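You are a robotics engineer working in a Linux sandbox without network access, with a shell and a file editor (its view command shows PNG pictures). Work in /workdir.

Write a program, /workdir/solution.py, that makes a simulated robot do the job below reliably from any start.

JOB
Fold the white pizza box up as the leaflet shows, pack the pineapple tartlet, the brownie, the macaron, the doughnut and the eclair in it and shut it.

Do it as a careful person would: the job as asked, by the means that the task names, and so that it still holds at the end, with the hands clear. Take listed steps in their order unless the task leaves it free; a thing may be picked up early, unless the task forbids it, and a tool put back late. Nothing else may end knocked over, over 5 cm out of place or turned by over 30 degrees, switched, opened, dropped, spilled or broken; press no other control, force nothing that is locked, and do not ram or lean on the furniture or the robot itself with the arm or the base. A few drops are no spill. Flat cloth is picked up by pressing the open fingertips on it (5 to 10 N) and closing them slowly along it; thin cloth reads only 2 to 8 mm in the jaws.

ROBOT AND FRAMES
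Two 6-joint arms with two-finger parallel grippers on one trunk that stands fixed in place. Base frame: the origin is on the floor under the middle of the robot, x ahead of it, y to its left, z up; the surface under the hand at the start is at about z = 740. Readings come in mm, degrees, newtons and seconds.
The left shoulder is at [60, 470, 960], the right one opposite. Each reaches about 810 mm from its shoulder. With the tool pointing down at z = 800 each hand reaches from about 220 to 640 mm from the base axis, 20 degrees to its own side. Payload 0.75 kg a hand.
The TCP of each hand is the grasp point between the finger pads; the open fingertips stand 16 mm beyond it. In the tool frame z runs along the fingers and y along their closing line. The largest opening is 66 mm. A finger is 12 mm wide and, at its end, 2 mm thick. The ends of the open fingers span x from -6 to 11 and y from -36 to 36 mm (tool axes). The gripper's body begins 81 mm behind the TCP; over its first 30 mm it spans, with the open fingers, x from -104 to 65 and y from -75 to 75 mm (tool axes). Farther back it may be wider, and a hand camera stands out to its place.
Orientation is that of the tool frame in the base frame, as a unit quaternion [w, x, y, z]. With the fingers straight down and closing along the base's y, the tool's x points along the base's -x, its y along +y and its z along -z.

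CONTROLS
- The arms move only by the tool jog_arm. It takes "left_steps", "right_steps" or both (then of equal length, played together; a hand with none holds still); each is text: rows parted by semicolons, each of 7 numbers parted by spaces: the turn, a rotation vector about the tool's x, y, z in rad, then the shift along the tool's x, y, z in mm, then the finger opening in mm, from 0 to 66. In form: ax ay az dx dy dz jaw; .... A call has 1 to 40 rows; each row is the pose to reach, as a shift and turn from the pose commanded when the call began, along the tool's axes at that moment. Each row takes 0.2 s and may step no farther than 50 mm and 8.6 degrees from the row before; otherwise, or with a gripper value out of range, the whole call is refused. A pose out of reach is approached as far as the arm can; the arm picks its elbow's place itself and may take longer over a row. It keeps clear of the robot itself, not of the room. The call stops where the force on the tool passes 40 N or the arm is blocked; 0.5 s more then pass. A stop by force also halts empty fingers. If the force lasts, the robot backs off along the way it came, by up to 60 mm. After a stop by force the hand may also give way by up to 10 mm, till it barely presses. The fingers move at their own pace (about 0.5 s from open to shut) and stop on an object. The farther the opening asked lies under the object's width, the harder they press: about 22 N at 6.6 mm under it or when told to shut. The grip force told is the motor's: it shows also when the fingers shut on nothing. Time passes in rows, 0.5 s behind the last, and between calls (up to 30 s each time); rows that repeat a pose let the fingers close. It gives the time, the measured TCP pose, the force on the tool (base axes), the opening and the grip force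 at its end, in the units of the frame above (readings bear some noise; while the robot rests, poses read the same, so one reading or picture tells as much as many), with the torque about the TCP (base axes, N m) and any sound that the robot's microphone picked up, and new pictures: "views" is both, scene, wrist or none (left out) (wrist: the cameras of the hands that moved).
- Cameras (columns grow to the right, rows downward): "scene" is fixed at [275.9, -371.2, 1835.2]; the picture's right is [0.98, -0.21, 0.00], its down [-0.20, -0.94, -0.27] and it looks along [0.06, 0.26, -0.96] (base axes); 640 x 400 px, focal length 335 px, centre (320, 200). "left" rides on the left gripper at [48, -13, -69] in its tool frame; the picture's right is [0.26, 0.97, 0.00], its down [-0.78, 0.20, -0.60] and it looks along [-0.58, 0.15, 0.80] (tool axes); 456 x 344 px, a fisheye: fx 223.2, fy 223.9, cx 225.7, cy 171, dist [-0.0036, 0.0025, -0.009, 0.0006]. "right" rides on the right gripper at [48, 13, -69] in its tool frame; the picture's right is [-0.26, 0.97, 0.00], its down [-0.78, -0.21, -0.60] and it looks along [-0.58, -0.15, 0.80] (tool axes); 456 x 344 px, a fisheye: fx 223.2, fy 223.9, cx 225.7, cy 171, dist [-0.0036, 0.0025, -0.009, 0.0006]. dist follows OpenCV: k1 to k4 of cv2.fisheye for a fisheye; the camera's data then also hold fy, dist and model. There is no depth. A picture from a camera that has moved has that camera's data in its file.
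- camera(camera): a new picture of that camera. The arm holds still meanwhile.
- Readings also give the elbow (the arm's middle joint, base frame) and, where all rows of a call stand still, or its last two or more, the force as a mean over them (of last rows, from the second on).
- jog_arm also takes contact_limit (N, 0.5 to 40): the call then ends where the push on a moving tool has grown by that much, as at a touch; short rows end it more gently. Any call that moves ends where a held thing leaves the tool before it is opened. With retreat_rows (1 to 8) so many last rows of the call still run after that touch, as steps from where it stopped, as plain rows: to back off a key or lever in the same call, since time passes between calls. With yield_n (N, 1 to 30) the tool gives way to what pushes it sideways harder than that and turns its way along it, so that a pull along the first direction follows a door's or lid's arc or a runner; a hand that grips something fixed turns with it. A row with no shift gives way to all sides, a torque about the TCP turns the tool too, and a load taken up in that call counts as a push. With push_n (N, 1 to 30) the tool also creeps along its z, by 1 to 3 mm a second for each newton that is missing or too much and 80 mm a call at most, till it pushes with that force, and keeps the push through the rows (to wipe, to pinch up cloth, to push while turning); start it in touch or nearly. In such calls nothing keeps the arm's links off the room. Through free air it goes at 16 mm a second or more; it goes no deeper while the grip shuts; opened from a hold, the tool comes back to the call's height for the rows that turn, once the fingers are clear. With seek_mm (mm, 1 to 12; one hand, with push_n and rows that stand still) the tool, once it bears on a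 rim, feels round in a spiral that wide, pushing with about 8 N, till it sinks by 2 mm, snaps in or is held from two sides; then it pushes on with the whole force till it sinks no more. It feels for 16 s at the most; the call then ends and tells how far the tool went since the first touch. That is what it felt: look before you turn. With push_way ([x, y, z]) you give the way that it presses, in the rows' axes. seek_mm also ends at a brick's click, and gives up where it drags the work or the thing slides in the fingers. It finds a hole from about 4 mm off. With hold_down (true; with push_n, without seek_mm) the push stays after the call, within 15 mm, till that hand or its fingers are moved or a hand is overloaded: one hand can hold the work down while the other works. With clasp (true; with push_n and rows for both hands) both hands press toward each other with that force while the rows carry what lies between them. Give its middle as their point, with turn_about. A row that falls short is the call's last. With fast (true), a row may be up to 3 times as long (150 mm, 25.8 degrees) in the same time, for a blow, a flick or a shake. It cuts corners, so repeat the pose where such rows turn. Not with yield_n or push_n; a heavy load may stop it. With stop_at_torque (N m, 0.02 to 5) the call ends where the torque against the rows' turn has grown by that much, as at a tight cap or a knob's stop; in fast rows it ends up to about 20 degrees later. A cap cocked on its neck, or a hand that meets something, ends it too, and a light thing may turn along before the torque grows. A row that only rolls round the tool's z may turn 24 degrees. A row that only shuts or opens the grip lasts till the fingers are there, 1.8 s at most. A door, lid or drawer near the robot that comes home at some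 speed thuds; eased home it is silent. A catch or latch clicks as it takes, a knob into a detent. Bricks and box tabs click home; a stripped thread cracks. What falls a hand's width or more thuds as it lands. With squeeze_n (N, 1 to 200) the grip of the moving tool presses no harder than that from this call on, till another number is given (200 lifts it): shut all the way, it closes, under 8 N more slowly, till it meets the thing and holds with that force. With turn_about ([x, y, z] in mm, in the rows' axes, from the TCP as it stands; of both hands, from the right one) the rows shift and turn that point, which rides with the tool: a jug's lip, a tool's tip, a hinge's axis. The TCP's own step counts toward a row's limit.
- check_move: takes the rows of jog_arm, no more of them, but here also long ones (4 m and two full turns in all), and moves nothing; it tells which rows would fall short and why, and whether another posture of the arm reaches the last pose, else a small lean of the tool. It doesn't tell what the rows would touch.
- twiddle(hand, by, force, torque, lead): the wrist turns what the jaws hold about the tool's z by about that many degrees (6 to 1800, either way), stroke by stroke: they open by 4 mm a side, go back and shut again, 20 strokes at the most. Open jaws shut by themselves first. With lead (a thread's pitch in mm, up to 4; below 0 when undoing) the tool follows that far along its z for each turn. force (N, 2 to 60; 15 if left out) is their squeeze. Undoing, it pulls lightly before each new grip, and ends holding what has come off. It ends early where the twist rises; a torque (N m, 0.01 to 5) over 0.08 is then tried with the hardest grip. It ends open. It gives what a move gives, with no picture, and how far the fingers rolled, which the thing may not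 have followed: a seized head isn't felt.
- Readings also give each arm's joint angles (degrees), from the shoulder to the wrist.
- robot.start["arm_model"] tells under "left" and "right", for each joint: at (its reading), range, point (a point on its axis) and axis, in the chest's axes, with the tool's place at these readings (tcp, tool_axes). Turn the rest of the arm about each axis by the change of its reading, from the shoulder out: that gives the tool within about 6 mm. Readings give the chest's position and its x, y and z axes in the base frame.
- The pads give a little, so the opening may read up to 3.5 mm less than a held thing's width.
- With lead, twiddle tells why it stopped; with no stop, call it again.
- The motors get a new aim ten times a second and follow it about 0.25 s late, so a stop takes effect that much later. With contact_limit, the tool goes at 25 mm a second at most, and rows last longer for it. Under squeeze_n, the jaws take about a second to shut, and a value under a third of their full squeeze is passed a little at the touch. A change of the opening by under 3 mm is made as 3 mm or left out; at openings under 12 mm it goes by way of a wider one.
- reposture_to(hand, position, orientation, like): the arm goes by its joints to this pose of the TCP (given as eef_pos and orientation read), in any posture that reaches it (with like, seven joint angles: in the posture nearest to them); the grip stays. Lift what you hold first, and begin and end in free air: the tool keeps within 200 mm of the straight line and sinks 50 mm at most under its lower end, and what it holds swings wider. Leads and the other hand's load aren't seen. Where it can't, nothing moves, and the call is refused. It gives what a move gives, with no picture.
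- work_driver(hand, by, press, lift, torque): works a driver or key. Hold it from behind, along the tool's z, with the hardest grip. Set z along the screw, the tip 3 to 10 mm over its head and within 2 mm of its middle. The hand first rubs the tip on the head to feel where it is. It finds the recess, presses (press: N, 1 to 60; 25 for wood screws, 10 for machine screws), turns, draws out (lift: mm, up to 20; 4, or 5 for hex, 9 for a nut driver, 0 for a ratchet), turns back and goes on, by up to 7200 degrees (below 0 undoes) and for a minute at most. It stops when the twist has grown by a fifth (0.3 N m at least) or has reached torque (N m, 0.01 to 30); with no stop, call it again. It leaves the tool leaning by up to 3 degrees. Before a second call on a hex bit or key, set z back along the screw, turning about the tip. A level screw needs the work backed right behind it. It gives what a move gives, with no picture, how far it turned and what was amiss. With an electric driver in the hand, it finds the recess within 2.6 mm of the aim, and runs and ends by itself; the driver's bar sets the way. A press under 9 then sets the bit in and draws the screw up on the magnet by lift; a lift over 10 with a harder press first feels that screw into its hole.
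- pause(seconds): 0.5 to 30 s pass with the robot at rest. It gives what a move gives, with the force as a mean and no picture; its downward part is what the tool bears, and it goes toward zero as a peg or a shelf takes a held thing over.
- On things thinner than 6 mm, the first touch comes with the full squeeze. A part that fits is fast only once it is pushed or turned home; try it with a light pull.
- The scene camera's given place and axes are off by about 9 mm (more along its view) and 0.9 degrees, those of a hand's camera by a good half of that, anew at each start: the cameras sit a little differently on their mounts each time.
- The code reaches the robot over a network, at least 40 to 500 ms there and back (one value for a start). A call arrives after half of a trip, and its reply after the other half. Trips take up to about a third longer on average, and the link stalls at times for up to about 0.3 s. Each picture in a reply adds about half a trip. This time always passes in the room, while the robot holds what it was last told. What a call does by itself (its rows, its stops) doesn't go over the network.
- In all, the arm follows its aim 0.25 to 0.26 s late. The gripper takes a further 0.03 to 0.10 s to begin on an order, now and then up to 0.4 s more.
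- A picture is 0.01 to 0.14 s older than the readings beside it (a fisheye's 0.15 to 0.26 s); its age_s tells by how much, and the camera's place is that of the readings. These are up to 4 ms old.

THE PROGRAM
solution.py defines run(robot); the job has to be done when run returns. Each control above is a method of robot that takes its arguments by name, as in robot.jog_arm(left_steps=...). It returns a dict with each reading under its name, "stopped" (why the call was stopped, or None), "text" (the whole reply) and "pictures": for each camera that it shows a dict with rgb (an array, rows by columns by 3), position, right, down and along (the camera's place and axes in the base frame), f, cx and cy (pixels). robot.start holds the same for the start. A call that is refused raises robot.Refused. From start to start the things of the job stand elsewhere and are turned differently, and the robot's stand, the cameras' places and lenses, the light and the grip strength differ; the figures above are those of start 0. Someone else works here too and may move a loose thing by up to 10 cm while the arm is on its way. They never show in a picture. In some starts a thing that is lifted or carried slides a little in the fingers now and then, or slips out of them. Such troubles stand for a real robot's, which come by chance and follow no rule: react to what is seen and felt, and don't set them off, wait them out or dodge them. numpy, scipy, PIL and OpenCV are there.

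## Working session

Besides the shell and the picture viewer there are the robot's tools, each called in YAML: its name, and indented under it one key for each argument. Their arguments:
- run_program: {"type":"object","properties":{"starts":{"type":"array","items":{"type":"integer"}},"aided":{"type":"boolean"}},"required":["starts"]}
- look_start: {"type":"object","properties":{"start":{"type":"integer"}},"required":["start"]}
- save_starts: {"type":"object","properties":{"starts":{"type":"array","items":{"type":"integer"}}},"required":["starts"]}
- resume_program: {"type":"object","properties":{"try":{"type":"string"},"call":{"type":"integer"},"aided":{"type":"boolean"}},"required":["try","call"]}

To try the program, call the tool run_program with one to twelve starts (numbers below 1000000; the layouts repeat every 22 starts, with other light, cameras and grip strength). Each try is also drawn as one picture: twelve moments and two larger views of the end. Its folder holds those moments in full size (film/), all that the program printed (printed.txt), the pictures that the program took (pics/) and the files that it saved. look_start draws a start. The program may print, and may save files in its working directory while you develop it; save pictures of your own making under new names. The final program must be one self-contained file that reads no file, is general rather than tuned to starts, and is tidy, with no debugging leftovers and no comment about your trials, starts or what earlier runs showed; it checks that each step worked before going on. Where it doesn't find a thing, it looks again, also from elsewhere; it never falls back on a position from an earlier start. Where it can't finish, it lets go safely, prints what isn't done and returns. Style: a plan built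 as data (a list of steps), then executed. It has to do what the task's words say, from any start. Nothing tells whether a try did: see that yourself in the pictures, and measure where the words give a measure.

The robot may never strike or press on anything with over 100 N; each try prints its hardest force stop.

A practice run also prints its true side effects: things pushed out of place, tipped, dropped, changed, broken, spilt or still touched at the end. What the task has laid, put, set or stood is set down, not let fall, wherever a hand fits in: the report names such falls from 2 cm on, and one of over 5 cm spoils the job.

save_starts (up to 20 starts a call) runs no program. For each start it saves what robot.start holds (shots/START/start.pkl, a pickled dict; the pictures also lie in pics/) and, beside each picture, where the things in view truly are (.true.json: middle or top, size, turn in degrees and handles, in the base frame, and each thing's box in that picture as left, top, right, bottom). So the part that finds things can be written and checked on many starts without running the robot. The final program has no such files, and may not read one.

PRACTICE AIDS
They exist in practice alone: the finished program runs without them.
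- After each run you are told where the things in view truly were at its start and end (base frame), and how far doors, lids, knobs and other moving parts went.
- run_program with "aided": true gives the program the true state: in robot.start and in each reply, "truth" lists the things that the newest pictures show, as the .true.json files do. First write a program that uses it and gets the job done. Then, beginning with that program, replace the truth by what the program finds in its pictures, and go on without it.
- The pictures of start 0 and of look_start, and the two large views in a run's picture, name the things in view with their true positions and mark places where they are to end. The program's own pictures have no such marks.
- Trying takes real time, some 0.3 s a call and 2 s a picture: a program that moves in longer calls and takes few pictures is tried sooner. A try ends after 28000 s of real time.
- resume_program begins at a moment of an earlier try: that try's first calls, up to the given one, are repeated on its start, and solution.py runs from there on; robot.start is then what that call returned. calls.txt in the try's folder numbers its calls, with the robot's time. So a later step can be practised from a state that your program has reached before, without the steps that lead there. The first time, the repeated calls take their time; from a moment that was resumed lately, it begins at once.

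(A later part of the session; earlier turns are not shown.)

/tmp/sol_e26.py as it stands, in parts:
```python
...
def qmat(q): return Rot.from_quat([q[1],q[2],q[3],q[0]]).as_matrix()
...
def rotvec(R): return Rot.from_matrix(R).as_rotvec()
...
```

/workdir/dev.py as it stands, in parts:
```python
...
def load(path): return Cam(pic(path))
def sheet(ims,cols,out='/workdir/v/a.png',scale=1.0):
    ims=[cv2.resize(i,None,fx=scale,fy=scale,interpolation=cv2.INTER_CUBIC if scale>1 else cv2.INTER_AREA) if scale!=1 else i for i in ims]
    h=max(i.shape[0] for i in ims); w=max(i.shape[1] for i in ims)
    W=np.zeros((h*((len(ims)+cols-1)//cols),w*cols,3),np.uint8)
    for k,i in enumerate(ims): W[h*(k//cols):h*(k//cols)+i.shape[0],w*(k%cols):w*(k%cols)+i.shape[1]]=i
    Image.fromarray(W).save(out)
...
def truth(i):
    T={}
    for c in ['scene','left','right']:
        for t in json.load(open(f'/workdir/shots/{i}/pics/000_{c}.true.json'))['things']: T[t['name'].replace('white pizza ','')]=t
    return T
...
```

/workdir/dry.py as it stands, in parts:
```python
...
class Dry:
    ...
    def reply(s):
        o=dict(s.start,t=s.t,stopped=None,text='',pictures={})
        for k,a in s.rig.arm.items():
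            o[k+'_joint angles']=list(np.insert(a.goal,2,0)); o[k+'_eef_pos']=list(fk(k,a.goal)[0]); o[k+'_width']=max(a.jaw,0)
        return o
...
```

run_program:
  starts: [0,1,2,3,4,5]

```text
start 0: the program ran to its end; ended at 67 s after 7 calls; force stops 0; side effects: none; picture: runs/059_start0/film.png
truly, at the start (base frame, mm): white pizza box middle [472.0, -190.0, 741.0], turned 179.0 degrees; pineapple tartlet middle [375.0, 373.0, 756.0], turned 167.0 degrees; white pizza box inside top [472.0, -192.0, 743.0], turned 179.0 degrees; brownie middle [474.0, 351.0, 755.0], turned 179.0 degrees; macaron middle [351.0, 295.0, 756.0], turned 167.0 degrees; doughnut middle [342.0, 216.0, 754.0], turned 167.0 degrees; eclair middle [446.0, 231.0, 755.0], turned 175.0 degrees; white pizza box right front ear middle [348.0, -55.0, 741.0], turned to -0.0 degrees (shut 90.0, open 0.0); baking tray middle [406.0, 286.0, 746.0], turned 167.0 degrees; white pizza box right side middle [345.0, -188.0, 741.0], turned to 0.0 degrees (shut 90.0, open 0.0); white pizza box front wall middle [475.0, -58.0, 741.0], turned to -0.0 degrees (shut 90.0, open 0.0); white pizza box wall top middle [476.0, -29.0, 741.0], turned to -0.0 degrees (shut 90.0, open 0.0); white pizza box inner wall middle [476.0, -1.0, 741.0], turned to 0.0 degrees (shut 90.0, open 0.0); white pizza box right back ear middle [343.0, -319.0, 741.0], turned to 0.0 degrees (shut 90.0, open 0.0); white pizza box left front ear middle [602.0, -60.0, 741.0], turned to -0.0 degrees (shut 90.0, open 0.0); white pizza box back wall middle [470.0, -322.0, 741.0], turned to -0.0 degrees (shut 90.0, open 0.0)
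truly, at the end (base frame, mm): white pizza box middle [472.0, -190.0, 741.0], turned 179.0 degrees; pineapple tartlet middle [375.0, 373.0, 756.0], turned 167.0 degrees; white pizza box inside top [472.0, -192.0, 743.0], turned 179.0 degrees; brownie middle [474.0, 351.0, 755.0], turned 179.0 degrees; macaron middle [351.0, 295.0, 756.0], turned 167.0 degrees; doughnut middle [342.0, 216.0, 754.0], turned 167.0 degrees; eclair middle [446.0, 231.0, 755.0], turned 175.0 degrees; white pizza box right front ear middle [348.0, -55.0, 741.0], turned to -0.0 degrees (shut 90.0, open 0.0); baking tray middle [406.0, 286.0, 746.0], turned 167.0 degrees; white pizza box right side middle [345.0, -188.0, 741.0], turned to 0.0 degrees (shut 90.0, open 0.0); white pizza box front wall middle [475.0, -58.0, 741.0], turned to -0.0 degrees (shut 90.0, open 0.0); white pizza box wall top middle [476.0, -29.0, 741.0], turned to -0.0 degrees (shut 90.0, open 0.0); white pizza box inner wall middle [476.0, -1.0, 741.0], turned to 0.0 degrees (shut 90.0, open 0.0); white pizza box right back ear middle [343.0, -319.0, 741.0], turned to 0.0 degrees (shut 90.0, open 0.0)
truly, parts that move: white pizza box right front ear turns from 90 (shut) to 0 (open) degrees: -0 at the start, -0 to -0 on the way, -0 at the end; white pizza box right side turns from 90 (shut) to 0 (open) degrees: 0 at the start, 0 to 0 on the way, 0 at the end; white pizza box front wall turns from 90 (shut) to 0 (open) degrees: -0 at the start, -0 to -0 on the way, -0 at the end; white pizza box wall top turns from 90 (shut) to 0 (open) degrees: -0 at the start, -0 to -0 on the way, -0 at the end; white pizza box inner wall turns from 90 (shut) to 0 (open) degrees: 0 at the start, 0 to 0 on the way, 0 at the end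; white pizza box right back ear turns from 90 (shut) to 0 (open) degrees: 0 at the start, 0 to 0 on the way, 0 at the end; white pizza box left front ear turns from 90 (shut) to 0 (open) degrees: -0 at the start, -0 to -0 on the way, -0 at the end; white pizza box back wall turns from 90 (shut) to 0 (open) degrees: -0 at the start, -0 to -0 on the way, -0 at the end
start 17:53:19
moved 41.5
paused 27.9
left 2.0
scene 1.0
end 17:54:31

start 1: the program ran to its end; ended at 66 s after 7 calls; force stops 0; side effects: none; picture: runs/059_start1/film.png
truly, at the start (base frame, mm): white pizza box middle [431.0, -83.0, 741.0], turned 163.0 degrees; pineapple tartlet middle [525.0, 353.0, 756.0], turned 58.0 degrees; white pizza box inside top [431.0, -84.0, 743.0], turned 163.0 degrees; brownie middle [471.0, 267.0, 755.0], turned 70.0 degrees; macaron middle [459.0, 401.0, 756.0], turned 58.0 degrees; doughnut middle [388.0, 436.0, 754.0], turned 58.0 degrees; eclair middle [367.0, 333.0, 755.0], turned 66.0 degrees; white pizza box right side middle [310.0, -46.0, 741.0], turned to 0.0 degrees (shut 90.0, open 0.0); white pizza box right front ear middle [348.0, 80.0, 741.0], turned to -0.0 degrees (shut 90.0, open 0.0); baking tray middle [432.0, 352.0, 746.0], turned 58.0 degrees; white pizza box front wall middle [469.0, 44.0, 741.0], turned to -0.0 degrees (shut 90.0, open 0.0); white pizza box right back ear middle [272.0, -173.0, 741.0], turned to 0.0 degrees (shut 90.0, open 0.0); white pizza box wall top middle [477.0, 72.0, 741.0], turned to -0.0 degrees (shut 90.0, open 0.0); white pizza box inner wall middle [486.0, 99.0, 741.0], turned to 0.0 degrees (shut 90.0, open 0.0); white pizza box back wall middle [394.0, -210.0, 741.0], turned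 to -0.0 degrees (shut 90.0, open 0.0); white pizza box left side middle [553.0, -119.0, 741.0], turned to 0.0 degrees (shut 90.0, open 0.0)
truly, at the end (base frame, mm): white pizza box middle [431.0, -83.0, 741.0], turned 163.0 degrees; pineapple tartlet middle [525.0, 353.0, 756.0], turned 58.0 degrees; white pizza box inside top [431.0, -84.0, 743.0], turned 163.0 degrees; brownie middle [471.0, 267.0, 755.0], turned 70.0 degrees; macaron middle [459.0, 401.0, 756.0], turned 58.0 degrees; doughnut middle [388.0, 436.0, 754.0], turned 58.0 degrees; eclair middle [367.0, 333.0, 755.0], turned 66.0 degrees; white pizza box right side middle [310.0, -46.0, 741.0], turned to 0.0 degrees (shut 90.0, open 0.0); white pizza box right front ear middle [348.0, 80.0, 741.0], turned to -0.0 degrees (shut 90.0, open 0.0); baking tray middle [432.0, 352.0, 746.0], turned 58.0 degrees; white pizza box right back ear middle [272.0, -173.0, 741.0], turned to 0.0 degrees (shut 90.0, open 0.0); white pizza box front wall middle [469.0, 44.0, 741.0], turned to -0.0 degrees (shut 90.0, open 0.0); white pizza box wall top middle [477.0, 72.0, 741.0], turned to -0.0 degrees (shut 90.0, open 0.0); white pizza box inner wall middle [486.0, 99.0, 741.0], turned to 0.0 degrees (shut 90.0, open 0.0); white pizza box back wall middle [394.0, -210.0, 741.0], turned to -0.0 degrees (shut 90.0, open 0.0); white pizza box right lid wing middle [244.0, -301.0, 741.0], turned to 0.0 degrees (shut 90.0, open 0.0)
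truly, parts that move: white pizza box right side turns from 90 (shut) to 0 (open) degrees: 0 at the start, 0 to 0 on the way, 0 at the end; white pizza box right front ear turns from 90 (shut) to 0 (open) degrees: -0 at the start, -0 to -0 on the way, -0 at the end; white pizza box front wall turns from 90 (shut) to 0 (open) degrees: -0 at the start, -0 to -0 on the way, -0 at the end; white pizza box right back ear turns from 90 (shut) to 0 (open) degrees: 0 at the start, 0 to 0 on the way, 0 at the end; white pizza box wall top turns from 90 (shut) to 0 (open) degrees: -0 at the start, -0 to -0 on the way, -0 at the end; white pizza box inner wall turns from 90 (shut) to 0 (open) degrees: 0 at the start, 0 to 0 on the way, 0 at the end; white pizza box back wall turns from 90 (shut) to 0 (open) degrees: -0 at the start, -0 to -0 on the way, -0 at the end; white pizza box left side turns from 90 (shut) to 0 (open) degrees: 0 at the start, 0 to 0 on the way, 0 at the end
start 17:53:17
moved 41.7
paused 26.1
left 1.5
scene 0.8
end 17:54:27

start 2: the program ran to its end; ended at 68 s after 7 calls; force stops 0; side effects: none; picture: runs/059_start2/film.png
truly, at the start (base frame, mm): white pizza box middle [441.0, -81.0, 741.0], turned 174.0 degrees; pineapple tartlet middle [539.0, 340.0, 756.0], turned 68.0 degrees; white pizza box inside top [441.0, -83.0, 743.0], turned 174.0 degrees; brownie middle [500.0, 246.0, 755.0], turned 80.0 degrees; macaron middle [466.0, 376.0, 756.0], turned 68.0 degrees; doughnut middle [390.0, 399.0, 754.0], turned 68.0 degrees; eclair middle [387.0, 294.0, 755.0], turned 76.0 degrees; baking tray middle [448.0, 323.0, 746.0], turned 68.0 degrees; white pizza box right side middle [315.0, -69.0, 741.0], turned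 to 0.0 degrees (shut 90.0, open 0.0); white pizza box right front ear middle [328.0, 63.0, 741.0], turned to -0.0 degrees (shut 90.0, open 0.0); white pizza box front wall middle [454.0, 50.0, 741.0], turned to -0.0 degrees (shut 90.0, open 0.0); white pizza box right back ear middle [302.0, -200.0, 741.0], turned to 0.0 degrees (shut 90.0, open 0.0); white pizza box wall top middle [457.0, 79.0, 741.0], turned to -0.0 degrees (shut 90.0, open 0.0); white pizza box inner wall middle [460.0, 107.0, 741.0], turned to 0.0 degrees (shut 90.0, open 0.0); white pizza box back wall middle [428.0, -213.0, 741.0], turned to -0.0 degrees (shut 90.0, open 0.0); white pizza box left side middle [568.0, -94.0, 741.0], turned to 0.0 degrees (shut 90.0, open 0.0)
truly, at the end (base frame, mm): white pizza box middle [441.0, -81.0, 741.0], turned 174.0 degrees; pineapple tartlet middle [539.0, 340.0, 756.0], turned 68.0 degrees; white pizza box inside top [441.0, -83.0, 743.0], turned 174.0 degrees; brownie middle [500.0, 246.0, 755.0], turned 80.0 degrees; macaron middle [466.0, 376.0, 756.0], turned 68.0 degrees; doughnut middle [390.0, 399.0, 754.0], turned 68.0 degrees; eclair middle [387.0, 294.0, 755.0], turned 76.0 degrees; white pizza box right side middle [315.0, -69.0, 741.0], turned to 0.0 degrees (shut 90.0, open 0.0); baking tray middle [448.0, 323.0, 746.0], turned 68.0 degrees; white pizza box right front ear middle [328.0, 63.0, 741.0], turned to -0.0 degrees (shut 90.0, open 0.0); white pizza box right back ear middle [302.0, -200.0, 741.0], turned to 0.0 degrees (shut 90.0, open 0.0); white pizza box front wall middle [454.0, 50.0, 741.0], turned to -0.0 degrees (shut 90.0, open 0.0); white pizza box wall top middle [457.0, 79.0, 741.0], turned to -0.0 degrees (shut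 90.0, open 0.0); white pizza box inner wall middle [460.0, 107.0, 741.0], turned to 0.0 degrees (shut 90.0, open 0.0); white pizza box back wall middle [428.0, -213.0, 741.0], turned to -0.0 degrees (shut 90.0, open 0.0); white pizza box right lid wing middle [299.0, -331.0, 741.0], turned to 0.0 degrees (shut 90.0, open 0.0)
truly, parts that move: white pizza box right side turns from 90 (shut) to 0 (open) degrees: 0 at the start, 0 to 0 on the way, 0 at the end; white pizza box right front ear turns from 90 (shut) to 0 (open) degrees: -0 at the start, -0 to -0 on the way, -0 at the end; white pizza box front wall turns from 90 (shut) to 0 (open) degrees: -0 at the start, -0 to -0 on the way, -0 at the end; white pizza box right back ear turns from 90 (shut) to 0 (open) degrees: 0 at the start, 0 to 0 on the way, 0 at the end; white pizza box wall top turns from 90 (shut) to 0 (open) degrees: -0 at the start, -0 to -0 on the way, -0 at the end; white pizza box inner wall turns from 90 (shut) to 0 (open) degrees: 0 at the start, 0 to 0 on the way, 0 at the end; white pizza box back wall turns from 90 (shut) to 0 (open) degrees: -0 at the start, -0 to -0 on the way, -0 at the end; white pizza box left side turns from 90 (shut) to 0 (open) degrees: 0 at the start, 0 to 0 on the way, 0 at the end
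start 17:53:18
moved 39.4
paused 30.3
left 2.1
scene 1.3
end 17:54:31

start 3: the program ran to its end; ended at 65 s after 7 calls; force stops 0; side effects: none; picture: runs/059_start3/film.png
truly, at the start (base frame, mm): white pizza box middle [420.0, -80.0, 741.0], turned -164.0 degrees; pineapple tartlet middle [509.0, 272.0, 756.0], turned 10.0 degrees; white pizza box inside top [421.0, -81.0, 743.0], turned -164.0 degrees; brownie middle [408.0, 254.0, 755.0], turned 22.0 degrees; macaron middle [500.0, 353.0, 756.0], turned 10.0 degrees; doughnut middle [478.0, 429.0, 754.0], turned 10.0 degrees; eclair middle [388.0, 375.0, 755.0], turned 18.0 degrees; white pizza box right front ear middle [262.0, 13.0, 741.0], turned to -0.0 degrees (shut 90.0, open 0.0); white pizza box front wall middle [384.0, 47.0, 741.0], turned to -0.0 degrees (shut 90.0, open 0.0); white pizza box wall top middle [376.0, 75.0, 741.0], turned to -0.0 degrees (shut 90.0, open 0.0); white pizza box inner wall middle [368.0, 102.0, 741.0], turned to 0.0 degrees (shut 90.0, open 0.0); white pizza box right side middle [298.0, -115.0, 741.0], turned to 0.0 degrees (shut 90.0, open 0.0); white pizza box left front ear middle [506.0, 82.0, 741.0], turned to -0.0 degrees (shut 90.0, open 0.0); white pizza box left side middle [543.0, -45.0, 741.0], turned to 0.0 degrees (shut 90.0, open 0.0); white pizza box right back ear middle [334.0, -241.0, 741.0], turned to 0.0 degrees (shut 90.0, open 0.0); white pizza box back wall middle [457.0, -207.0, 741.0], turned to -0.0 degrees (shut 90.0, open 0.0)
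truly, at the end (base frame, mm): white pizza box middle [420.0, -80.0, 741.0], turned -164.0 degrees; pineapple tartlet middle [509.0, 272.0, 756.0], turned 10.0 degrees; white pizza box inside top [421.0, -81.0, 743.0], turned -164.0 degrees; brownie middle [408.0, 254.0, 755.0], turned 22.0 degrees; macaron middle [500.0, 353.0, 756.0], turned 10.0 degrees; doughnut middle [478.0, 429.0, 754.0], turned 10.0 degrees; eclair middle [388.0, 375.0, 755.0], turned 18.0 degrees; white pizza box right front ear middle [262.0, 13.0, 741.0], turned to -0.0 degrees (shut 90.0, open 0.0); white pizza box wall top middle [376.0, 75.0, 741.0], turned to -0.0 degrees (shut 90.0, open 0.0); white pizza box front wall middle [384.0, 47.0, 741.0], turned to -0.0 degrees (shut 90.0, open 0.0); white pizza box inner wall middle [368.0, 102.0, 741.0], turned to 0.0 degrees (shut 90.0, open 0.0); white pizza box right side middle [298.0, -115.0, 741.0], turned to 0.0 degrees (shut 90.0, open 0.0); white pizza box left front ear middle [506.0, 82.0, 741.0], turned to -0.0 degrees (shut 90.0, open 0.0); white pizza box right back ear middle [334.0, -241.0, 741.0], turned to 0.0 degrees (shut 90.0, open 0.0); white pizza box left side middle [543.0, -45.0, 741.0], turned to 0.0 degrees (shut 90.0, open 0.0); white pizza box back wall middle [457.0, -207.0, 741.0], turned to -0.0 degrees (shut 90.0, open 0.0)
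truly, parts that move: white pizza box right front ear turns from 90 (shut) to 0 (open) degrees: -0 at the start, -0 to -0 on the way, -0 at the end; white pizza box front wall turns from 90 (shut) to 0 (open) degrees: -0 at the start, -0 to -0 on the way, -0 at the end; white pizza box wall top turns from 90 (shut) to 0 (open) degrees: -0 at the start, -0 to -0 on the way, -0 at the end; white pizza box inner wall turns from 90 (shut) to 0 (open) degrees: 0 at the start, 0 to 0 on the way, 0 at the end; white pizza box right side turns from 90 (shut) to 0 (open) degrees: 0 at the start, 0 to 0 on the way, 0 at the end; white pizza box left front ear turns from 90 (shut) to 0 (open) degrees: -0 at the start, -0 to -0 on the way, -0 at the end; white pizza box left side turns from 90 (shut) to 0 (open) degrees: 0 at the start, 0 to 0 on the way, 0 at the end; white pizza box right back ear turns from 90 (shut) to 0 (open) degrees: 0 at the start, 0 to 0 on the way, 0 at the end
start 17:53:46
moved 39.0
paused 28.2
left 1.4
scene 0.7
end 17:54:55

start 4: the program ran to its end; ended at 67 s after 7 calls; force stops 0; side effects: none; picture: runs/059_start4/film.png
truly, at the start (base frame, mm): white pizza box middle [383.0, -135.0, 741.0], turned 151.0 degrees; pineapple tartlet middle [483.0, 260.0, 756.0], turned 17.0 degrees; white pizza box inside top [382.0, -137.0, 743.0], turned 151.0 degrees; brownie middle [386.0, 230.0, 755.0], turned 29.0 degrees; macaron middle [465.0, 339.0, 756.0], turned 17.0 degrees; doughnut middle [434.0, 412.0, 754.0], turned 17.0 degrees; eclair middle [351.0, 348.0, 755.0], turned 25.0 degrees; white pizza box right side middle [272.0, -73.0, 741.0], turned to 0.0 degrees (shut 90.0, open 0.0); white pizza box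 right front ear middle [336.0, 42.0, 741.0], turned to 0.0 degrees (shut 90.0, open 0.0); white pizza box front wall middle [447.0, -20.0, 741.0], turned to -0.0 degrees (shut 90.0, open 0.0); white pizza box wall top middle [461.0, 5.0, 741.0], turned to -0.0 degrees (shut 90.0, open 0.0); white pizza box right back ear middle [208.0, -189.0, 741.0], turned to 0.0 degrees (shut 90.0, open 0.0); white pizza box inner wall middle [475.0, 30.0, 741.0], turned to 0.0 degrees (shut 90.0, open 0.0); white pizza box back wall middle [318.0, -251.0, 741.0], turned to -0.0 degrees (shut 90.0, open 0.0); baking tray middle [413.0, 320.0, 746.0], turned 17.0 degrees; white pizza box left side middle [494.0, -197.0, 741.0], turned to 0.0 degrees (shut 90.0, open 0.0)
truly, at the end (base frame, mm): white pizza box middle [383.0, -135.0, 741.0], turned 151.0 degrees; pineapple tartlet middle [483.0, 260.0, 756.0], turned 17.0 degrees; white pizza box inside top [382.0, -137.0, 743.0], turned 151.0 degrees; brownie middle [386.0, 230.0, 755.0], turned 29.0 degrees; macaron middle [465.0, 339.0, 756.0], turned 17.0 degrees; doughnut middle [434.0, 412.0, 754.0], turned 17.0 degrees; eclair middle [351.0, 348.0, 755.0], turned 25.0 degrees; white pizza box right side middle [272.0, -73.0, 741.0], turned to 0.0 degrees (shut 90.0, open 0.0); white pizza box right front ear middle [336.0, 42.0, 741.0], turned to 0.0 degrees (shut 90.0, open 0.0); white pizza box right back ear middle [208.0, -189.0, 741.0], turned to 0.0 degrees (shut 90.0, open 0.0); white pizza box front wall middle [447.0, -20.0, 741.0], turned to -0.0 degrees (shut 90.0, open 0.0); white pizza box wall top middle [461.0, 5.0, 741.0], turned to -0.0 degrees (shut 90.0, open 0.0); white pizza box back wall middle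 [318.0, -251.0, 741.0], turned to -0.0 degrees (shut 90.0, open 0.0); white pizza box inner wall middle [475.0, 30.0, 741.0], turned to 0.0 degrees (shut 90.0, open 0.0); baking tray middle [413.0, 320.0, 746.0], turned 17.0 degrees; white pizza box left side middle [494.0, -197.0, 741.0], turned to 0.0 degrees (shut 90.0, open 0.0)
truly, parts that move: white pizza box right side turns from 90 (shut) to 0 (open) degrees: 0 at the start, 0 to 0 on the way, 0 at the end; white pizza box right front ear turns from 90 (shut) to 0 (open) degrees: 0 at the start, 0 to 0 on the way, 0 at the end; white pizza box front wall turns from 90 (shut) to 0 (open) degrees: -0 at the start, -0 to -0 on the way, -0 at the end; white pizza box wall top turns from 90 (shut) to 0 (open) degrees: -0 at the start, -0 to -0 on the way, -0 at the end; white pizza box right back ear turns from 90 (shut) to 0 (open) degrees: 0 at the start, 0 to 0 on the way, 0 at the end; white pizza box inner wall turns from 90 (shut) to 0 (open) degrees: 0 at the start, 0 to 0 on the way, 0 at the end; white pizza box back wall turns from 90 (shut) to 0 (open) degrees: -0 at the start, -0 to -0 on the way, -0 at the end; white pizza box left side turns from 90 (shut) to 0 (open) degrees: 0 at the start, 0 to 0 on the way, 0 at the end
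start 17:53:48
moved 38.4
paused 29.6
left 1.6
scene 1.0
end 17:54:58

start 5: the program ran to its end; ended at 67 s after 7 calls; force stops 0; side effects: none; picture: runs/059_start5/film.png
truly, at the start (base frame, mm): white pizza box middle [423.0, -127.0, 741.0], turned 156.0 degrees; pineapple tartlet middle [267.0, 257.0, 756.0], turned -90.0 degrees; white pizza box inside top [422.0, -129.0, 743.0], turned 156.0 degrees; brownie middle [267.0, 359.0, 755.0], turned -78.0 degrees; macaron middle [348.0, 251.0, 756.0], turned -90.0 degrees; doughnut middle [427.0, 259.0, 754.0], turned -90.0 degrees; eclair middle [390.0, 357.0, 755.0], turned -82.0 degrees; white pizza box right front ear middle [361.0, 46.0, 741.0], turned to -0.0 degrees (shut 90.0, open 0.0); white pizza box right side middle [307.0, -75.0, 741.0], turned to 0.0 degrees (shut 90.0, open 0.0); white pizza box front wall middle [477.0, -6.0, 741.0], turned to -0.0 degrees (shut 90.0, open 0.0); white pizza box wall top middle [489.0, 20.0, 741.0], turned to -0.0 degrees (shut 90.0, open 0.0); baking tray middle [345.0, 307.0, 746.0], turned -90.0 degrees; white pizza box right back ear middle [253.0, -195.0, 741.0], turned to 0.0 degrees (shut 90.0, open 0.0); white pizza box inner wall middle [501.0, 46.0, 741.0], turned to 0.0 degrees (shut 90.0, open 0.0); white pizza box back wall middle [369.0, -248.0, 741.0], turned to -0.0 degrees (shut 90.0, open 0.0); white pizza box left front ear middle [593.0, -58.0, 741.0], turned to -0.0 degrees (shut 90.0, open 0.0)
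truly, at the end (base frame, mm): white pizza box middle [423.0, -127.0, 741.0], turned 156.0 degrees; pineapple tartlet middle [267.0, 257.0, 756.0], turned -90.0 degrees; white pizza box inside top [422.0, -129.0, 743.0], turned 156.0 degrees; brownie middle [267.0, 359.0, 755.0], turned -78.0 degrees; macaron middle [348.0, 251.0, 756.0], turned -90.0 degrees; doughnut middle [427.0, 259.0, 754.0], turned -90.0 degrees; eclair middle [390.0, 357.0, 755.0], turned -82.0 degrees; white pizza box right side middle [307.0, -75.0, 741.0], turned to 0.0 degrees (shut 90.0, open 0.0); white pizza box right front ear middle [361.0, 46.0, 741.0], turned to -0.0 degrees (shut 90.0, open 0.0); white pizza box right back ear middle [253.0, -195.0, 741.0], turned to 0.0 degrees (shut 90.0, open 0.0); baking tray middle [345.0, 307.0, 746.0], turned -90.0 degrees; white pizza box front wall middle [477.0, -6.0, 741.0], turned to -0.0 degrees (shut 90.0, open 0.0); white pizza box wall top middle [489.0, 20.0, 741.0], turned to -0.0 degrees (shut 90.0, open 0.0); white pizza box inner wall middle [501.0, 46.0, 741.0], turned to 0.0 degrees (shut 90.0, open 0.0); white pizza box back wall middle [369.0, -248.0, 741.0], turned to -0.0 degrees (shut 90.0, open 0.0); white pizza box right lid wing middle [208.0, -319.0, 741.0], turned to 0.0 degrees (shut 90.0, open 0.0)
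truly, parts that move: white pizza box right front ear turns from 90 (shut) to 0 (open) degrees: -0 at the start, -0 to -0 on the way, -0 at the end; white pizza box right side turns from 90 (shut) to 0 (open) degrees: 0 at the start, 0 to 0 on the way, 0 at the end; white pizza box front wall turns from 90 (shut) to 0 (open) degrees: -0 at the start, -0 to -0 on the way, -0 at the end; white pizza box wall top turns from 90 (shut) to 0 (open) degrees: -0 at the start, -0 to -0 on the way, -0 at the end; white pizza box right back ear turns from 90 (shut) to 0 (open) degrees: 0 at the start, 0 to 0 on the way, 0 at the end; white pizza box inner wall turns from 90 (shut) to 0 (open) degrees: 0 at the start, 0 to 0 on the way, 0 at the end; white pizza box back wall turns from 90 (shut) to 0 (open) degrees: -0 at the start, -0 to -0 on the way, -0 at the end; white pizza box left front ear turns from 90 (shut) to 0 (open) degrees: -0 at the start, -0 to -0 on the way, -0 at the end
start 17:53:19
moved 40.9
paused 27.9
left 2.1
scene 1.1
end 17:54:31
```

```bash
cd /workdir; head -52 runs/047_start10/printed.txt | cut -c1-150; echo ------; cat runs/050_start10/printed.txt | cut -c1-190 | head -24; echo -----; head -40 runs/053_start10/printed.txt | cut -c1-170
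```

```text
top t169 |r 79,-80,32 off 3,0,4 w46/45 g2 F 18,8,-4 P397,-105,2 sideF=130 fearF=0 bearF=-1
8 N at 129 t172 |r 76,-80,30 off -3,0,-2 w46/45 g1 F -7,-4,7 P397,-105,2 sideF=135 fearF=-1 bearF=-1
13 N at 135 t175 |r 74,-80,26 off -3,0,-3 w46/45 g2 F 10,5,13 P397,-105,2 sideF=142 fearF=-16 bearF=-15
18 N at 143 t177 |r 71,-80,22 off -2,0,-3 w46/45 g3 F 12,5,17 P397,-105,2 sideF=148 fearF=-33 bearF=-33
22 N at 150 t180 |r 67,-80,16 off -3,0,-6 w47/45 g4 F 13,6,17 P397,-105,2 sideF=160 fearF=-74 bearF=-74
22 N at 161 t183 |r 67,-80,15 off 0,0,0 w46/45 g3 F 14,5,27 P397,-105,2 sideF=161 fearF=-79 bearF=-77
22 N at 163 t185 |r 67,-80,15 off 0,0,1 w46/45 g2 F 10,4,29 P397,-105,2 sideF=161 fearF=-79 bearF=-77
22 N at 163 t188 |r 67,-80,15 off 0,0,1 w46/45 g2 F 10,4,28 P397,-105,2 sideF=161 fearF=-79 bearF=-77
free t192 P397,-105,2 sideF=96 fearF=-44 bearF=-43
seen [ 403.9 -107.4    2.1] sideF=73~5(83.5) (81, 0.8) [399.0, -104.0, 741.0, 3.0, 0]
CORRECT bearF 0 -43.3
CORRECT sideF 73 83.5
CORRECT fearF 0 -45.7
off t194 P399,-104,3 sideF=84 fearF=-46 bearF=-43
saved 74 sideF
top t200 |r -76,-81,30 off -1,-1,2 w46/45 g1 F -11,-6,9 P399,-104,3 sideN=134 fearN=-0 bearN=-0
8 N at 135 t203 |r -77,-81,28 off -1,-1,-1 w46/45 g0 F -2,0,9 P399,-104,3 sideN=135 fearN=-1 bearN=-1
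13 N at 139 t205 |r -75,-81,26 off -1,-1,-1 w46/45 g1 F -10,-4,10 P399,-104,3 sideN=139 fearN=-8 bearN=-8
18 N at 143 t208 |r -73,-81,23 off 0,-1,-2 w46/45 g2 F -11,-4,15 P399,-104,3 sideN=144 fearN=-21 bearN=-21
22 N at 148 t211 |r -72,-81,21 off -1,-1,-1 w46/45 g2 F -9,-2,20 P399,-104,3 sideN=148 fearN=-32 bearN=-32
22 N at 152 t213 |r -69,-81,17 off 1,-1,-3 w46/45 g0 F -7,0,16 P399,-104,3 sideN=156 fearN=-62 bearN=-62
22 N at 159 t216 |r -68,-81,15 off -1,-1,-1 w46/45 g2 F -9,-4,20 P399,-104,3 sideN=160 fearN=-75 bearN=-74
22 N at 162 t218 |r -68,-81,15 off -1,-1,0 w46/45 g3 F -12,-8,24 P399,-104,3 sideN=160 fearN=-77 bearN=-74
free t222 P399,-104,3 sideN=95 fearN=-42 bearN=-41
seen [ 403.2 -106.3    2.1] sideN=73~5(83.0) (51, 0.79) [398.0, -104.0, 741.0, 2.0, 0]
CORRECT bearN 0 -40.9
CORRECT sideN 73 83.0
CORRECT fearN 0 -42.0
off t225 P398,-104,2 sideN=83 fearN=-42 bearN=-41
saved 84 sideN
seen [ 404.9 -107.1    2.2] (96, 0.75) [398.0, -104.0, 741.0, 2.0, 0]
bearN t233 |r -98,-147,31 off 1,-1,0 w0/0 g25 F -10,-4,3 P398,-104,2 bearN=20 sideN=92
top t237 |r -93,-66,32 off 1,-1,0 w0/0 g26 F 11,6,-6 P398,-104,2 bearN=172 sideN=83
seen [ 403.3 -106.7    2.1] sideN=80~2(83.0) (87, 0.71) [398.0, -104.0, 741.0, 2.0, 0]
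left t240 P398,-104,2 bearN=92 sideN=83
saved 88 bearN
seen [ 402.3 -107.6    2. ] sideN=80~2(83.0) (36, 0.67) [398.0, -104.0, 741.0, 2.0, 0]
bearF t247 |r 92,-142,32 off -1,0,1 w0/0 g25 F 18,5,-5 P398,-104,2 bearF=25
top t251 |r 88,-69,35 off 2,-3,2 w0/0 g26 F -16,-8,4 P398,-104,2 bearF=171 sideF=84
seen [ 403.4 -106.7    1.8] sideN=80~2(83.0) sideF=86~1(83.3) (76, 0.7) [398.0, -104.0, 741.0, 2.0, 0]
left t253 P398,-104,2 bearF=92 sideF=83
saved 92 bearF
seen [406.6 -87.8   1.9] sideN=78~1(83.0) sideF=86~1(83.3) (87, 0.65) [400.0, -85.0, 741.0, 2.0, 0]
fearN t275 |l -102,145,31 off 0,-1,1 w0/0 g25 F -8,8,4 P400,-85,2 fearN=17 sideN=92
top t280 |l -97,66,32 off -1,1,-1 w0/0 g26 F 2,0,3 P400,-85,2 fearN=172 sideN=76
seen [403.6 -86.3   1.8] sideN=80~1(77.0) sideF=86~1(83.3) (65, 0.77) [400.0, -85.0, 741.0, 2.0, 0]
left t282 P400,-85,2 fearN=93 sideN=77
top t284 |l -111,91,40 off -2,3,0 w0/0 g26 F -10,11,2 P400,-85,2 sideN=92
off t286 P400,-85,2 sideN=92
saved 102 N
seen [404.8 -85.5   1.5] sideN=88~3(92.0) sideF=86~1(83.3) (32, 0.82) [400.0, -84.0, 741.0, 2.0, 0]
Traceback (most recent call last):
------
seen [403.6 -84.6   1.5] sideN=88~3(92.0) sideF=87~1(83.3) (33, 0.76) [400.0, -84.0, 741.0, 2.0, 0]
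fearF t293 |l 93,140,33 off -1,-1,2 w0/0 g26 F 15,-8,-6 P400,-84,2 fearF=21 sideF=92
top t297 |l 88,69,33 off 2,2,1 w0/0 g25 F -13,10,4 P400,-84,2 fearF=165 sideF=82
seen [404.  -85.9   1.7] sideN=88~3(92.0) (69, 0.75) [400.0, -84.0, 741.0, 2.0, 0]
left t300 P400,-84,2 fearF=88 sideF=81
top t302 |l 109,90,40 off 2,2,1 w0/0 g26 F 18,-12,-8 P400,-84,2 sideF=92
off t304 P400,-84,2 sideF=92
saved 108 
seen [404.  -86.    1.7] sideN=88~3(92.0) sideF=87~3(91.9) (22, 0.77) [400.0, -84.0, 741.0, 2.0, 0]
pinch t312 |l 19,159,3 off -3,3,1 w53/56 g9 F -11,17,24 P400,-84,2 sideN=92 bearN=92 sideF=92 fearF=88 bearF=92
11.0 t315 |l 19,158,3 off -3,2,0 w52/52 g10 F -8,21,20 P400,-85,2 top=6 inner=9 sideN=92 bearN=92 sideF=92 fearF=88 bearF=92
30.0 t317 |l 19,157,4 off -3,1,0 w52/52 g10 F -10,24,20 P400,-85,2 top=12 inner=24 sideN=92 bearN=92 sideF=92 fearF=88 bearF=92
seen [403.1 -86.8   1.7] sideN=88~3(92.0) sideF=87~3(91.9) (19, 0.85) [400.0, -85.0, 741.0, 2.0, 0]
lifted t321 |l 22,156,36 off 0,-1,4 w66/66 g0 F 10,-11,-5 P400,-85,2 front=-0 top=1 inner=5 fearN=93 fearF=88 sideN=92 sideF=92
saved 114 
under t326 |l -2,213,0 off -2,1,1 w34/34 g1 F -10,10,10 P400,-85,2 front=-0 top=1 inner=5 fearN=93 fearF=88 sideN=92 sideF=92
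44.0 t329 |l 2,159,69 off 2,3,2 w34/34 g1 F -1,4,-6 P400,-85,2 front=45 top=8 inner=15 fearN=93 fearF=88 sideN=92 sideF=92
88.0 t332 |l 0,99,83 off 0,3,0 w34/34 g0 F -10,11,2 P400,-85,2 front=90 top=6 inner=13 fearN=93 fearF=90 sideN=92 sideF=92
rest t334 |l 0,197,88 off 0,0,1 w34/34 g0 F 9,-8,-6 P400,-85,2 front=42 top=1 inner=8 fearF=88 sideN=92 sideF=92
seen [404.  -86.6   1.8] inner=7~4(8.2) (59, 0.8) [400.0, -85.0, 741.0, 2.0, 0]
saved 119 
ready t336 |l -1,175,64 off -1,0,0 w50/49 g0 F -7,5,6 P400,-85,2 front=42 top=1 inner=8 fearF=88 sideN=92 sideF=92
(88, 100, 3) t341 |l 3,68,61 off 3,0,7 w48/47 g1 F -9,11,6 |r -2,-43,6 off -1,0,2 w0/0 g26 F 2,3,25 P400,-85,2 front=91 top=60 inner=22 fearN=93 fearF=92 sideN=92
(89, 140, 1) t342 |l 3,76,43 off 3,-1,13 w30/30 g10 F -11,17,12 |r -2,-43,5 off -1,-1,2 w0/0 g26 F 4,4,24 P400,-85,2 front=90 top=68 inner=52 fearN=93 fearF=90 sideN=92
-----
deep t350 |l 1,112,15 off 1,1,0 w44/44 g1 F 3,-4,6 P400,-86,2 front=88 top=90 inner=52 sideN=92 sideF=92
15 t352 |l -3,108,14 off -3,-1,-1 w18/15 g16 F 12,-22,-2 P400,-85,2 front=89 top=82 inner=85 sideN=91 sideF=91
pinch t353 |l -2,107,15 off -2,-1,0 w12/10 g30 F 11,-20,-3 P400,-85,2 front=89 top=71 inner=103 sideN=91 sideF=91
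-6 t355 |l -3,108,16 off -3,-1,1 w9/10 g32 F -15,21,5 P400,-85,2 front=90 top=77 inner=104 sideN=91 sideF=92
open t356 |l 1,109,18 off 1,-1,3 w20/20 g0 F 10,-15,-6 P400,-85,2 front=90 top=78 inner=100 sideN=91 sideF=92
pinch t357 |l 1,107,18 off 1,-2,3 w9/10 g33 F 12,-17,-1 P400,-86,2 front=90 top=80 inner=101 sideN=91 sideF=91
-6 t359 |l -1,108,19 off -1,0,4 w9/10 g33 F -11,18,4 P399,-85,2 front=90 top=81 inner=99 sideN=91 sideF=91 heard: click, click
open t360 |l 2,110,18 off 2,0,3 w20/20 g0 F 10,-14,-4 P399,-85,2 front=90 top=81 inner=98 sideN=91 sideF=91
pinch t362 |l 3,107,19 off 3,-1,4 w9/10 g33 F 12,-18,-1 P400,-85,2 front=90 top=82 inner=98 sideN=91 sideF=91
-6 t363 |l 1,108,19 off 1,0,4 w9/10 g33 F -11,19,5 P399,-85,2 front=90 top=83 inner=98 sideN=91 sideF=91
open t364 |l 1,110,18 off 1,0,3 w20/20 g0 F 9,-15,-5 P399,-85,2 front=90 top=82 inner=97 sideN=91 sideF=91
saved 137 
seen [413.4  11.4   0.5] top=90~1(82.7) inner=90~1(96.5) (28, 0.79) [411.0, 13.0, 742.0, 0.0, 0]
CORRECT top 90 82.7
CORRECT inner 90 96.5
hold t387 |l -2,-124,4 off -2,1,0 w0/0 g26 F 3,-3,19 P411,13,0 sideN=91 sideF=91
saved 143 
seen [414.2  10.6   0.6] (32, 0.85) [411.0, 13.0, 741.0, 0.0, 0]
pinch t395 |r -92,-235,2 off -4,0,0 w46/52 g9 F -11,-3,20 P410,13,0 wingN=0
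28.5 t400 |r -92,-235,3 off -4,0,0 w44/46 g9 F -20,-5,17 P410,14,1 wingN=35
seen [413.6  10.4   1. ] wingN=9~2(11.9) (33, 0.82) [410.0, 14.0, 741.0, 1.0, 0]
open 12 t404 P410,14,1 wingN=12
pinch t409 |r -91,-237,3 off -3,-2,0 w46/51 g10 F -13,-6,22 P410,14,1 wingN=12
50.0 t412 |r -93,-237,5 off -5,-2,1 w39/46 g8 F -23,-7,17 P410,14,1 wingN=72
seen [414.6  11.5   1. ] wingN=37~2(33.0) (30, 0.8) [410.0, 14.0, 741.0, 1.0, 0]
open 31 t416 P410,14,1 wingN=33
100 t420 |r -97,-235,33 off -4,0,0 w46/45 g3 F -15,-9,7 P410,14,1 wingN=93
flat t424 |r -67,-235,7 off 0,0,1 w46/45 g1 F -3,-3,18 P410,15,1 wingN=172
seen [413.9  11.8   1.1] wingN=96~6(94.9) (24, 0.86) [409.0, 15.0, 741.0, 1.0, 0]
off t427 P409,15,1 wingN=95
saved 155 
seen [412.9  12.5   1.1] wingN=96~6(94.9) (49, 0.7) [409.0, 15.0, 741.0, 1.0, 0]
pinch t439 |r 88,-296,3 off 0,-1,0 w51/52 g10 F 23,7,6 P409,15,1 wingF=0
28.5 t444 |r 86,-298,4 off -2,-3,0 w46/50 g7 F 17,3,7 P410,14,0 wingF=37
seen [414.   12.   -0.2] wingN=96~6(94.9) wingF=11~2(13.6) (51, 0.69) [410.0, 14.0, 741.0, 0.0, 0]
open 12 t448 P410,14,0 wingF=14
pinch t453 |r 89,-297,3 off 1,-2,0 w48/51 g10 F 16,2,7 P410,14,0 wingF=14
45.0 t457 |r 87,-300,5 off -1,-5,0 w39/47 g8 F 15,0,16 P412,13,-2 wingF=67
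seen [416.3  10.8  -2.1] wingN=96~6(94.9) wingF=35~2(31.1) (49, 0.59) [413.0, 13.0, 741.0, -2.0, 0]
open 29 t461 P413,13,-2 wingF=31
```

```bash
cd /workdir && python - <<'EOF'
from dev import *
ims=[]
for i in range(22):
    a=load(f'shots/{i}/pics/000_right.png').rgb; ims.append(a)
sheet(ims,6,scale=.5)
ims=[load(f'shots/{i}/pics/000_scene.png').rgb for i in range(22)]
sheet(ims,5,out='v/b.png',scale=.45)
print([truth(i)['box']['foot_top_z'] for i in range(22) if 'box' in truth(i)])
EOF
```

```text
[[740.0, 743.0], [740.0, 743.0], [740.0, 743.0], [740.0, 743.0], [740.0, 743.0], [740.0, 743.0], [740.0, 743.0], [740.0, 743.0], [740.0, 743.0], [740.0, 743.0], [740.0, 743.0], [740.0, 743.0], [740.0, 743.0], [740.0, 743.0], [740.0, 743.0], [740.0, 743.0], [740.0, 743.0], [740.0, 743.0], [740.0, 743.0], [740.0, 743.0], [740.0, 743.0], [740.0, 743.0]]
```

View /workdir/v/a.png

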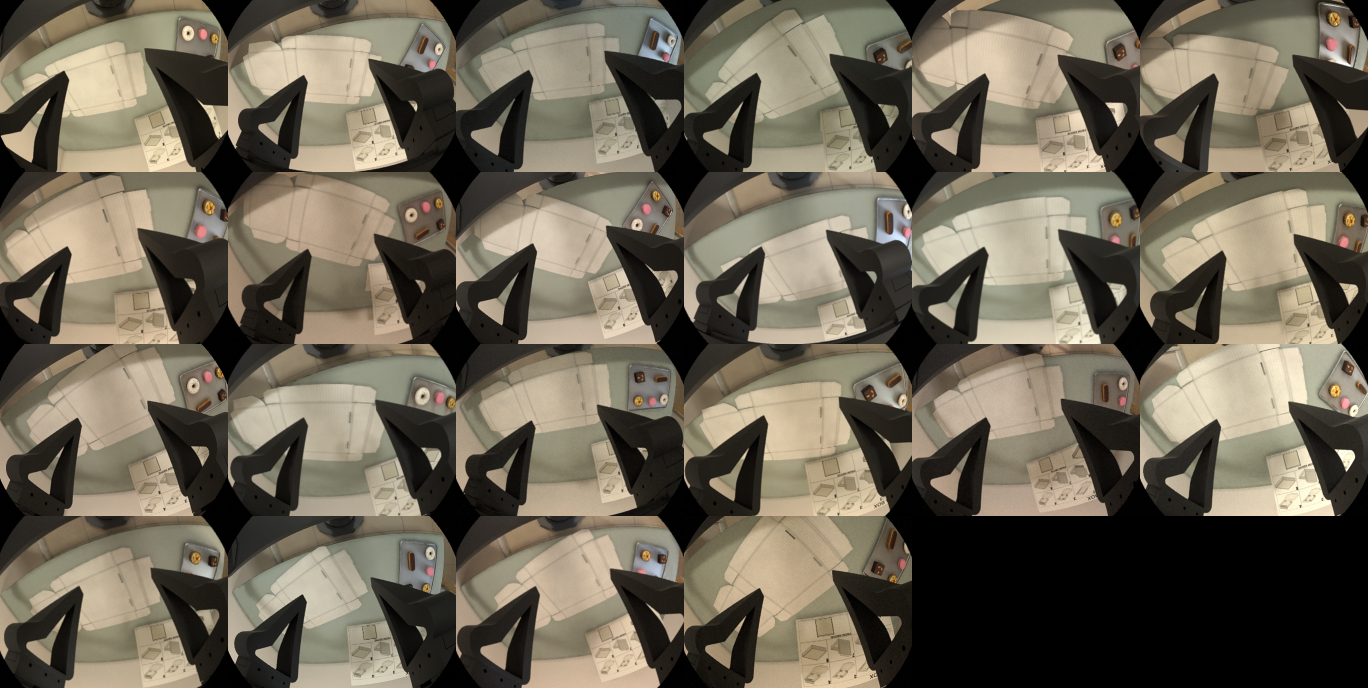

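View /workdir/v/b.png

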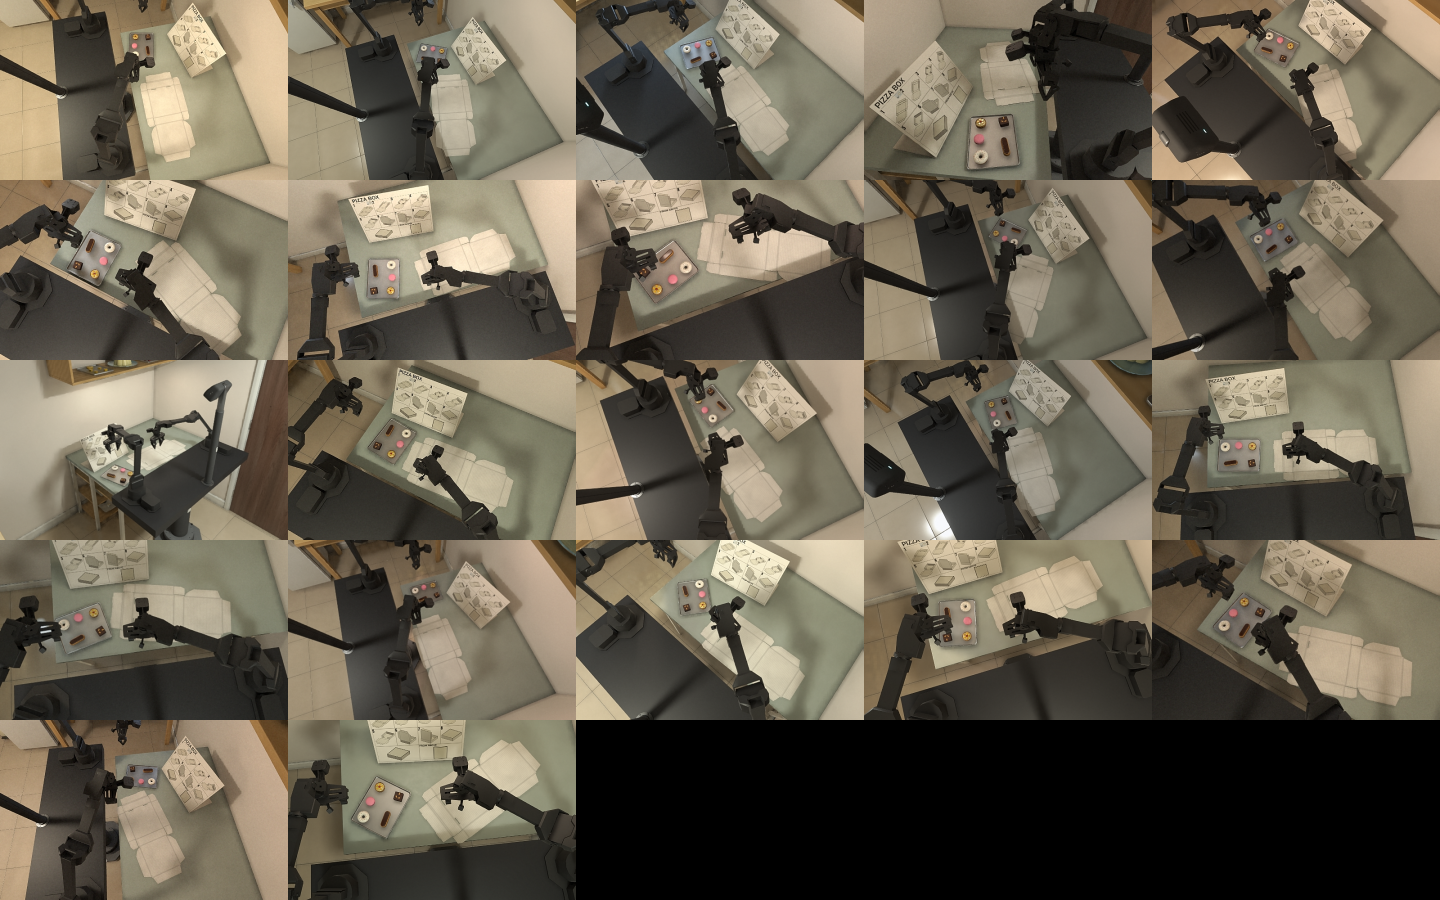

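```bash
cd /workdir && python - <<'EOF'
from dev import *
ims=[]
for i in range(22):
    st=pickle.load(open(f'shots/{i}/start.pkl','rb'))
    out=[]
    for k in ('left','right'):
        c=Cam(st['pictures'][k]); R=qmat(st[k+'_orientation']); p=np.array(st[k+'_eef_pos'])
        out.append((R.T@(c.p-p)).round(1)); out.append(np.degrees(rotvec(R.T@c.R@MOUNT[k][1].T)).round(1)); out.append(c.f[0].round())
    if i<8: print(i,*out,st['left_eef_pos'],st['right_eef_pos'])
    if i%2==0:
        g=np.log(cv2.GaussianBlur(st['pictures']['right']['rgb'].astype(np.float32),(0,0),1.5)+4); gr=g[...,1]-.65*g[...,0]-.35*g[...,2]
        ims.append(np.repeat(np.clip((gr-np.median(gr))*1200+128,0,255).astype(np.uint8)[...,None],3,2))
sheet(ims,4,scale=.7)
print(st.keys(), st['pictures']['left'].keys())
EOF
```

```text
0 [ 48.1 -12.9 -69.6] [0.  0.1 0.1] 223.0 [ 48.8  13.3 -69.1] [ 0.1 -0.1 -0. ] 223.0 [432.1, 387.9, 1042.8] [284.9, -54.5, 1041.8]
1 [ 48.  -12.6 -69.4] [-0.1  0.   0. ] 223.0 [ 43.5  11.2 -61.3] [-0.1  0.1  0. ] 223.0 [366.9, 464.5, 1041.6] [290.2, 10.4, 1038.4]
2 [ 47.9 -12.8 -69.6] [-0.  -0.   0.1] 223.0 [ 48.8  12.6 -69.3] [-0.  0. -0.] 223.0 [378.4, 389.4, 1023.3] [289.7, -15.1, 1036.4]
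3 [ 47.7 -13.1 -69.4] [-0.   0.   0.1] 223.0 [ 47.9  11.8 -69.4] [0.1 0.1 0. ] 223.0 [268.4, 353.3, 1063.8] [288.1, 24.5, 945.1]
4 [ 47.6 -12.9 -69.3] [ 0. -0. -0.] 223.0 [ 47.2  11.9 -69.1] [0.1 0.  0. ] 223.0 [299.6, 340.1, 1021.7] [287.4, -30.3, 946.1]
5 [ 47.8 -12.9 -69.8] [-0.   0.1  0.1] 223.0 [ 47.2  11.9 -69.2] [ 0.1 -0.   0. ] 223.0 [316.1, 319.7, 1051.2] [289.5, 10.2, 977.0]
6 [ 47.5 -12.6 -69.6] [ 0.1  0.  -0.1] 223.0 [ 47.3  12.3 -69.5] [ 0.1  0.  -0.1] 223.0 [399.8, 398.1, 1034.4] [289.2, 8.6, 945.7]
7 [ 48.1 -12.7 -69.7] [-0.1  0.2  0. ] 223.0 [ 48.6  13.4 -69.4] [0.  0.  0.1] 223.0 [367.7, 357.6, 1013.4] [352.8, -32.1, 1033.8]
dict_keys(['stopped', 'text', 't', 'left_eef_pos', 'left_orientation', 'left_ft_force', 'left_torque', 'left_width', 'left_finger_force', 'left_joint angles', 'left_elbow', 'right_eef_pos', 'right_orientation', 'right_ft_force', 'right_torque', 'right_width', 'right_finger_force', 'right_joint angles', 'right_elbow', 'chest position', 'chest axes', 'pictures', 'arm_model']) dict_keys(['position', 'right', 'down', 'along', 'f', 'cx', 'cy', 'fy', 'dist', 'model', 'age_s', 'rgb'])
```

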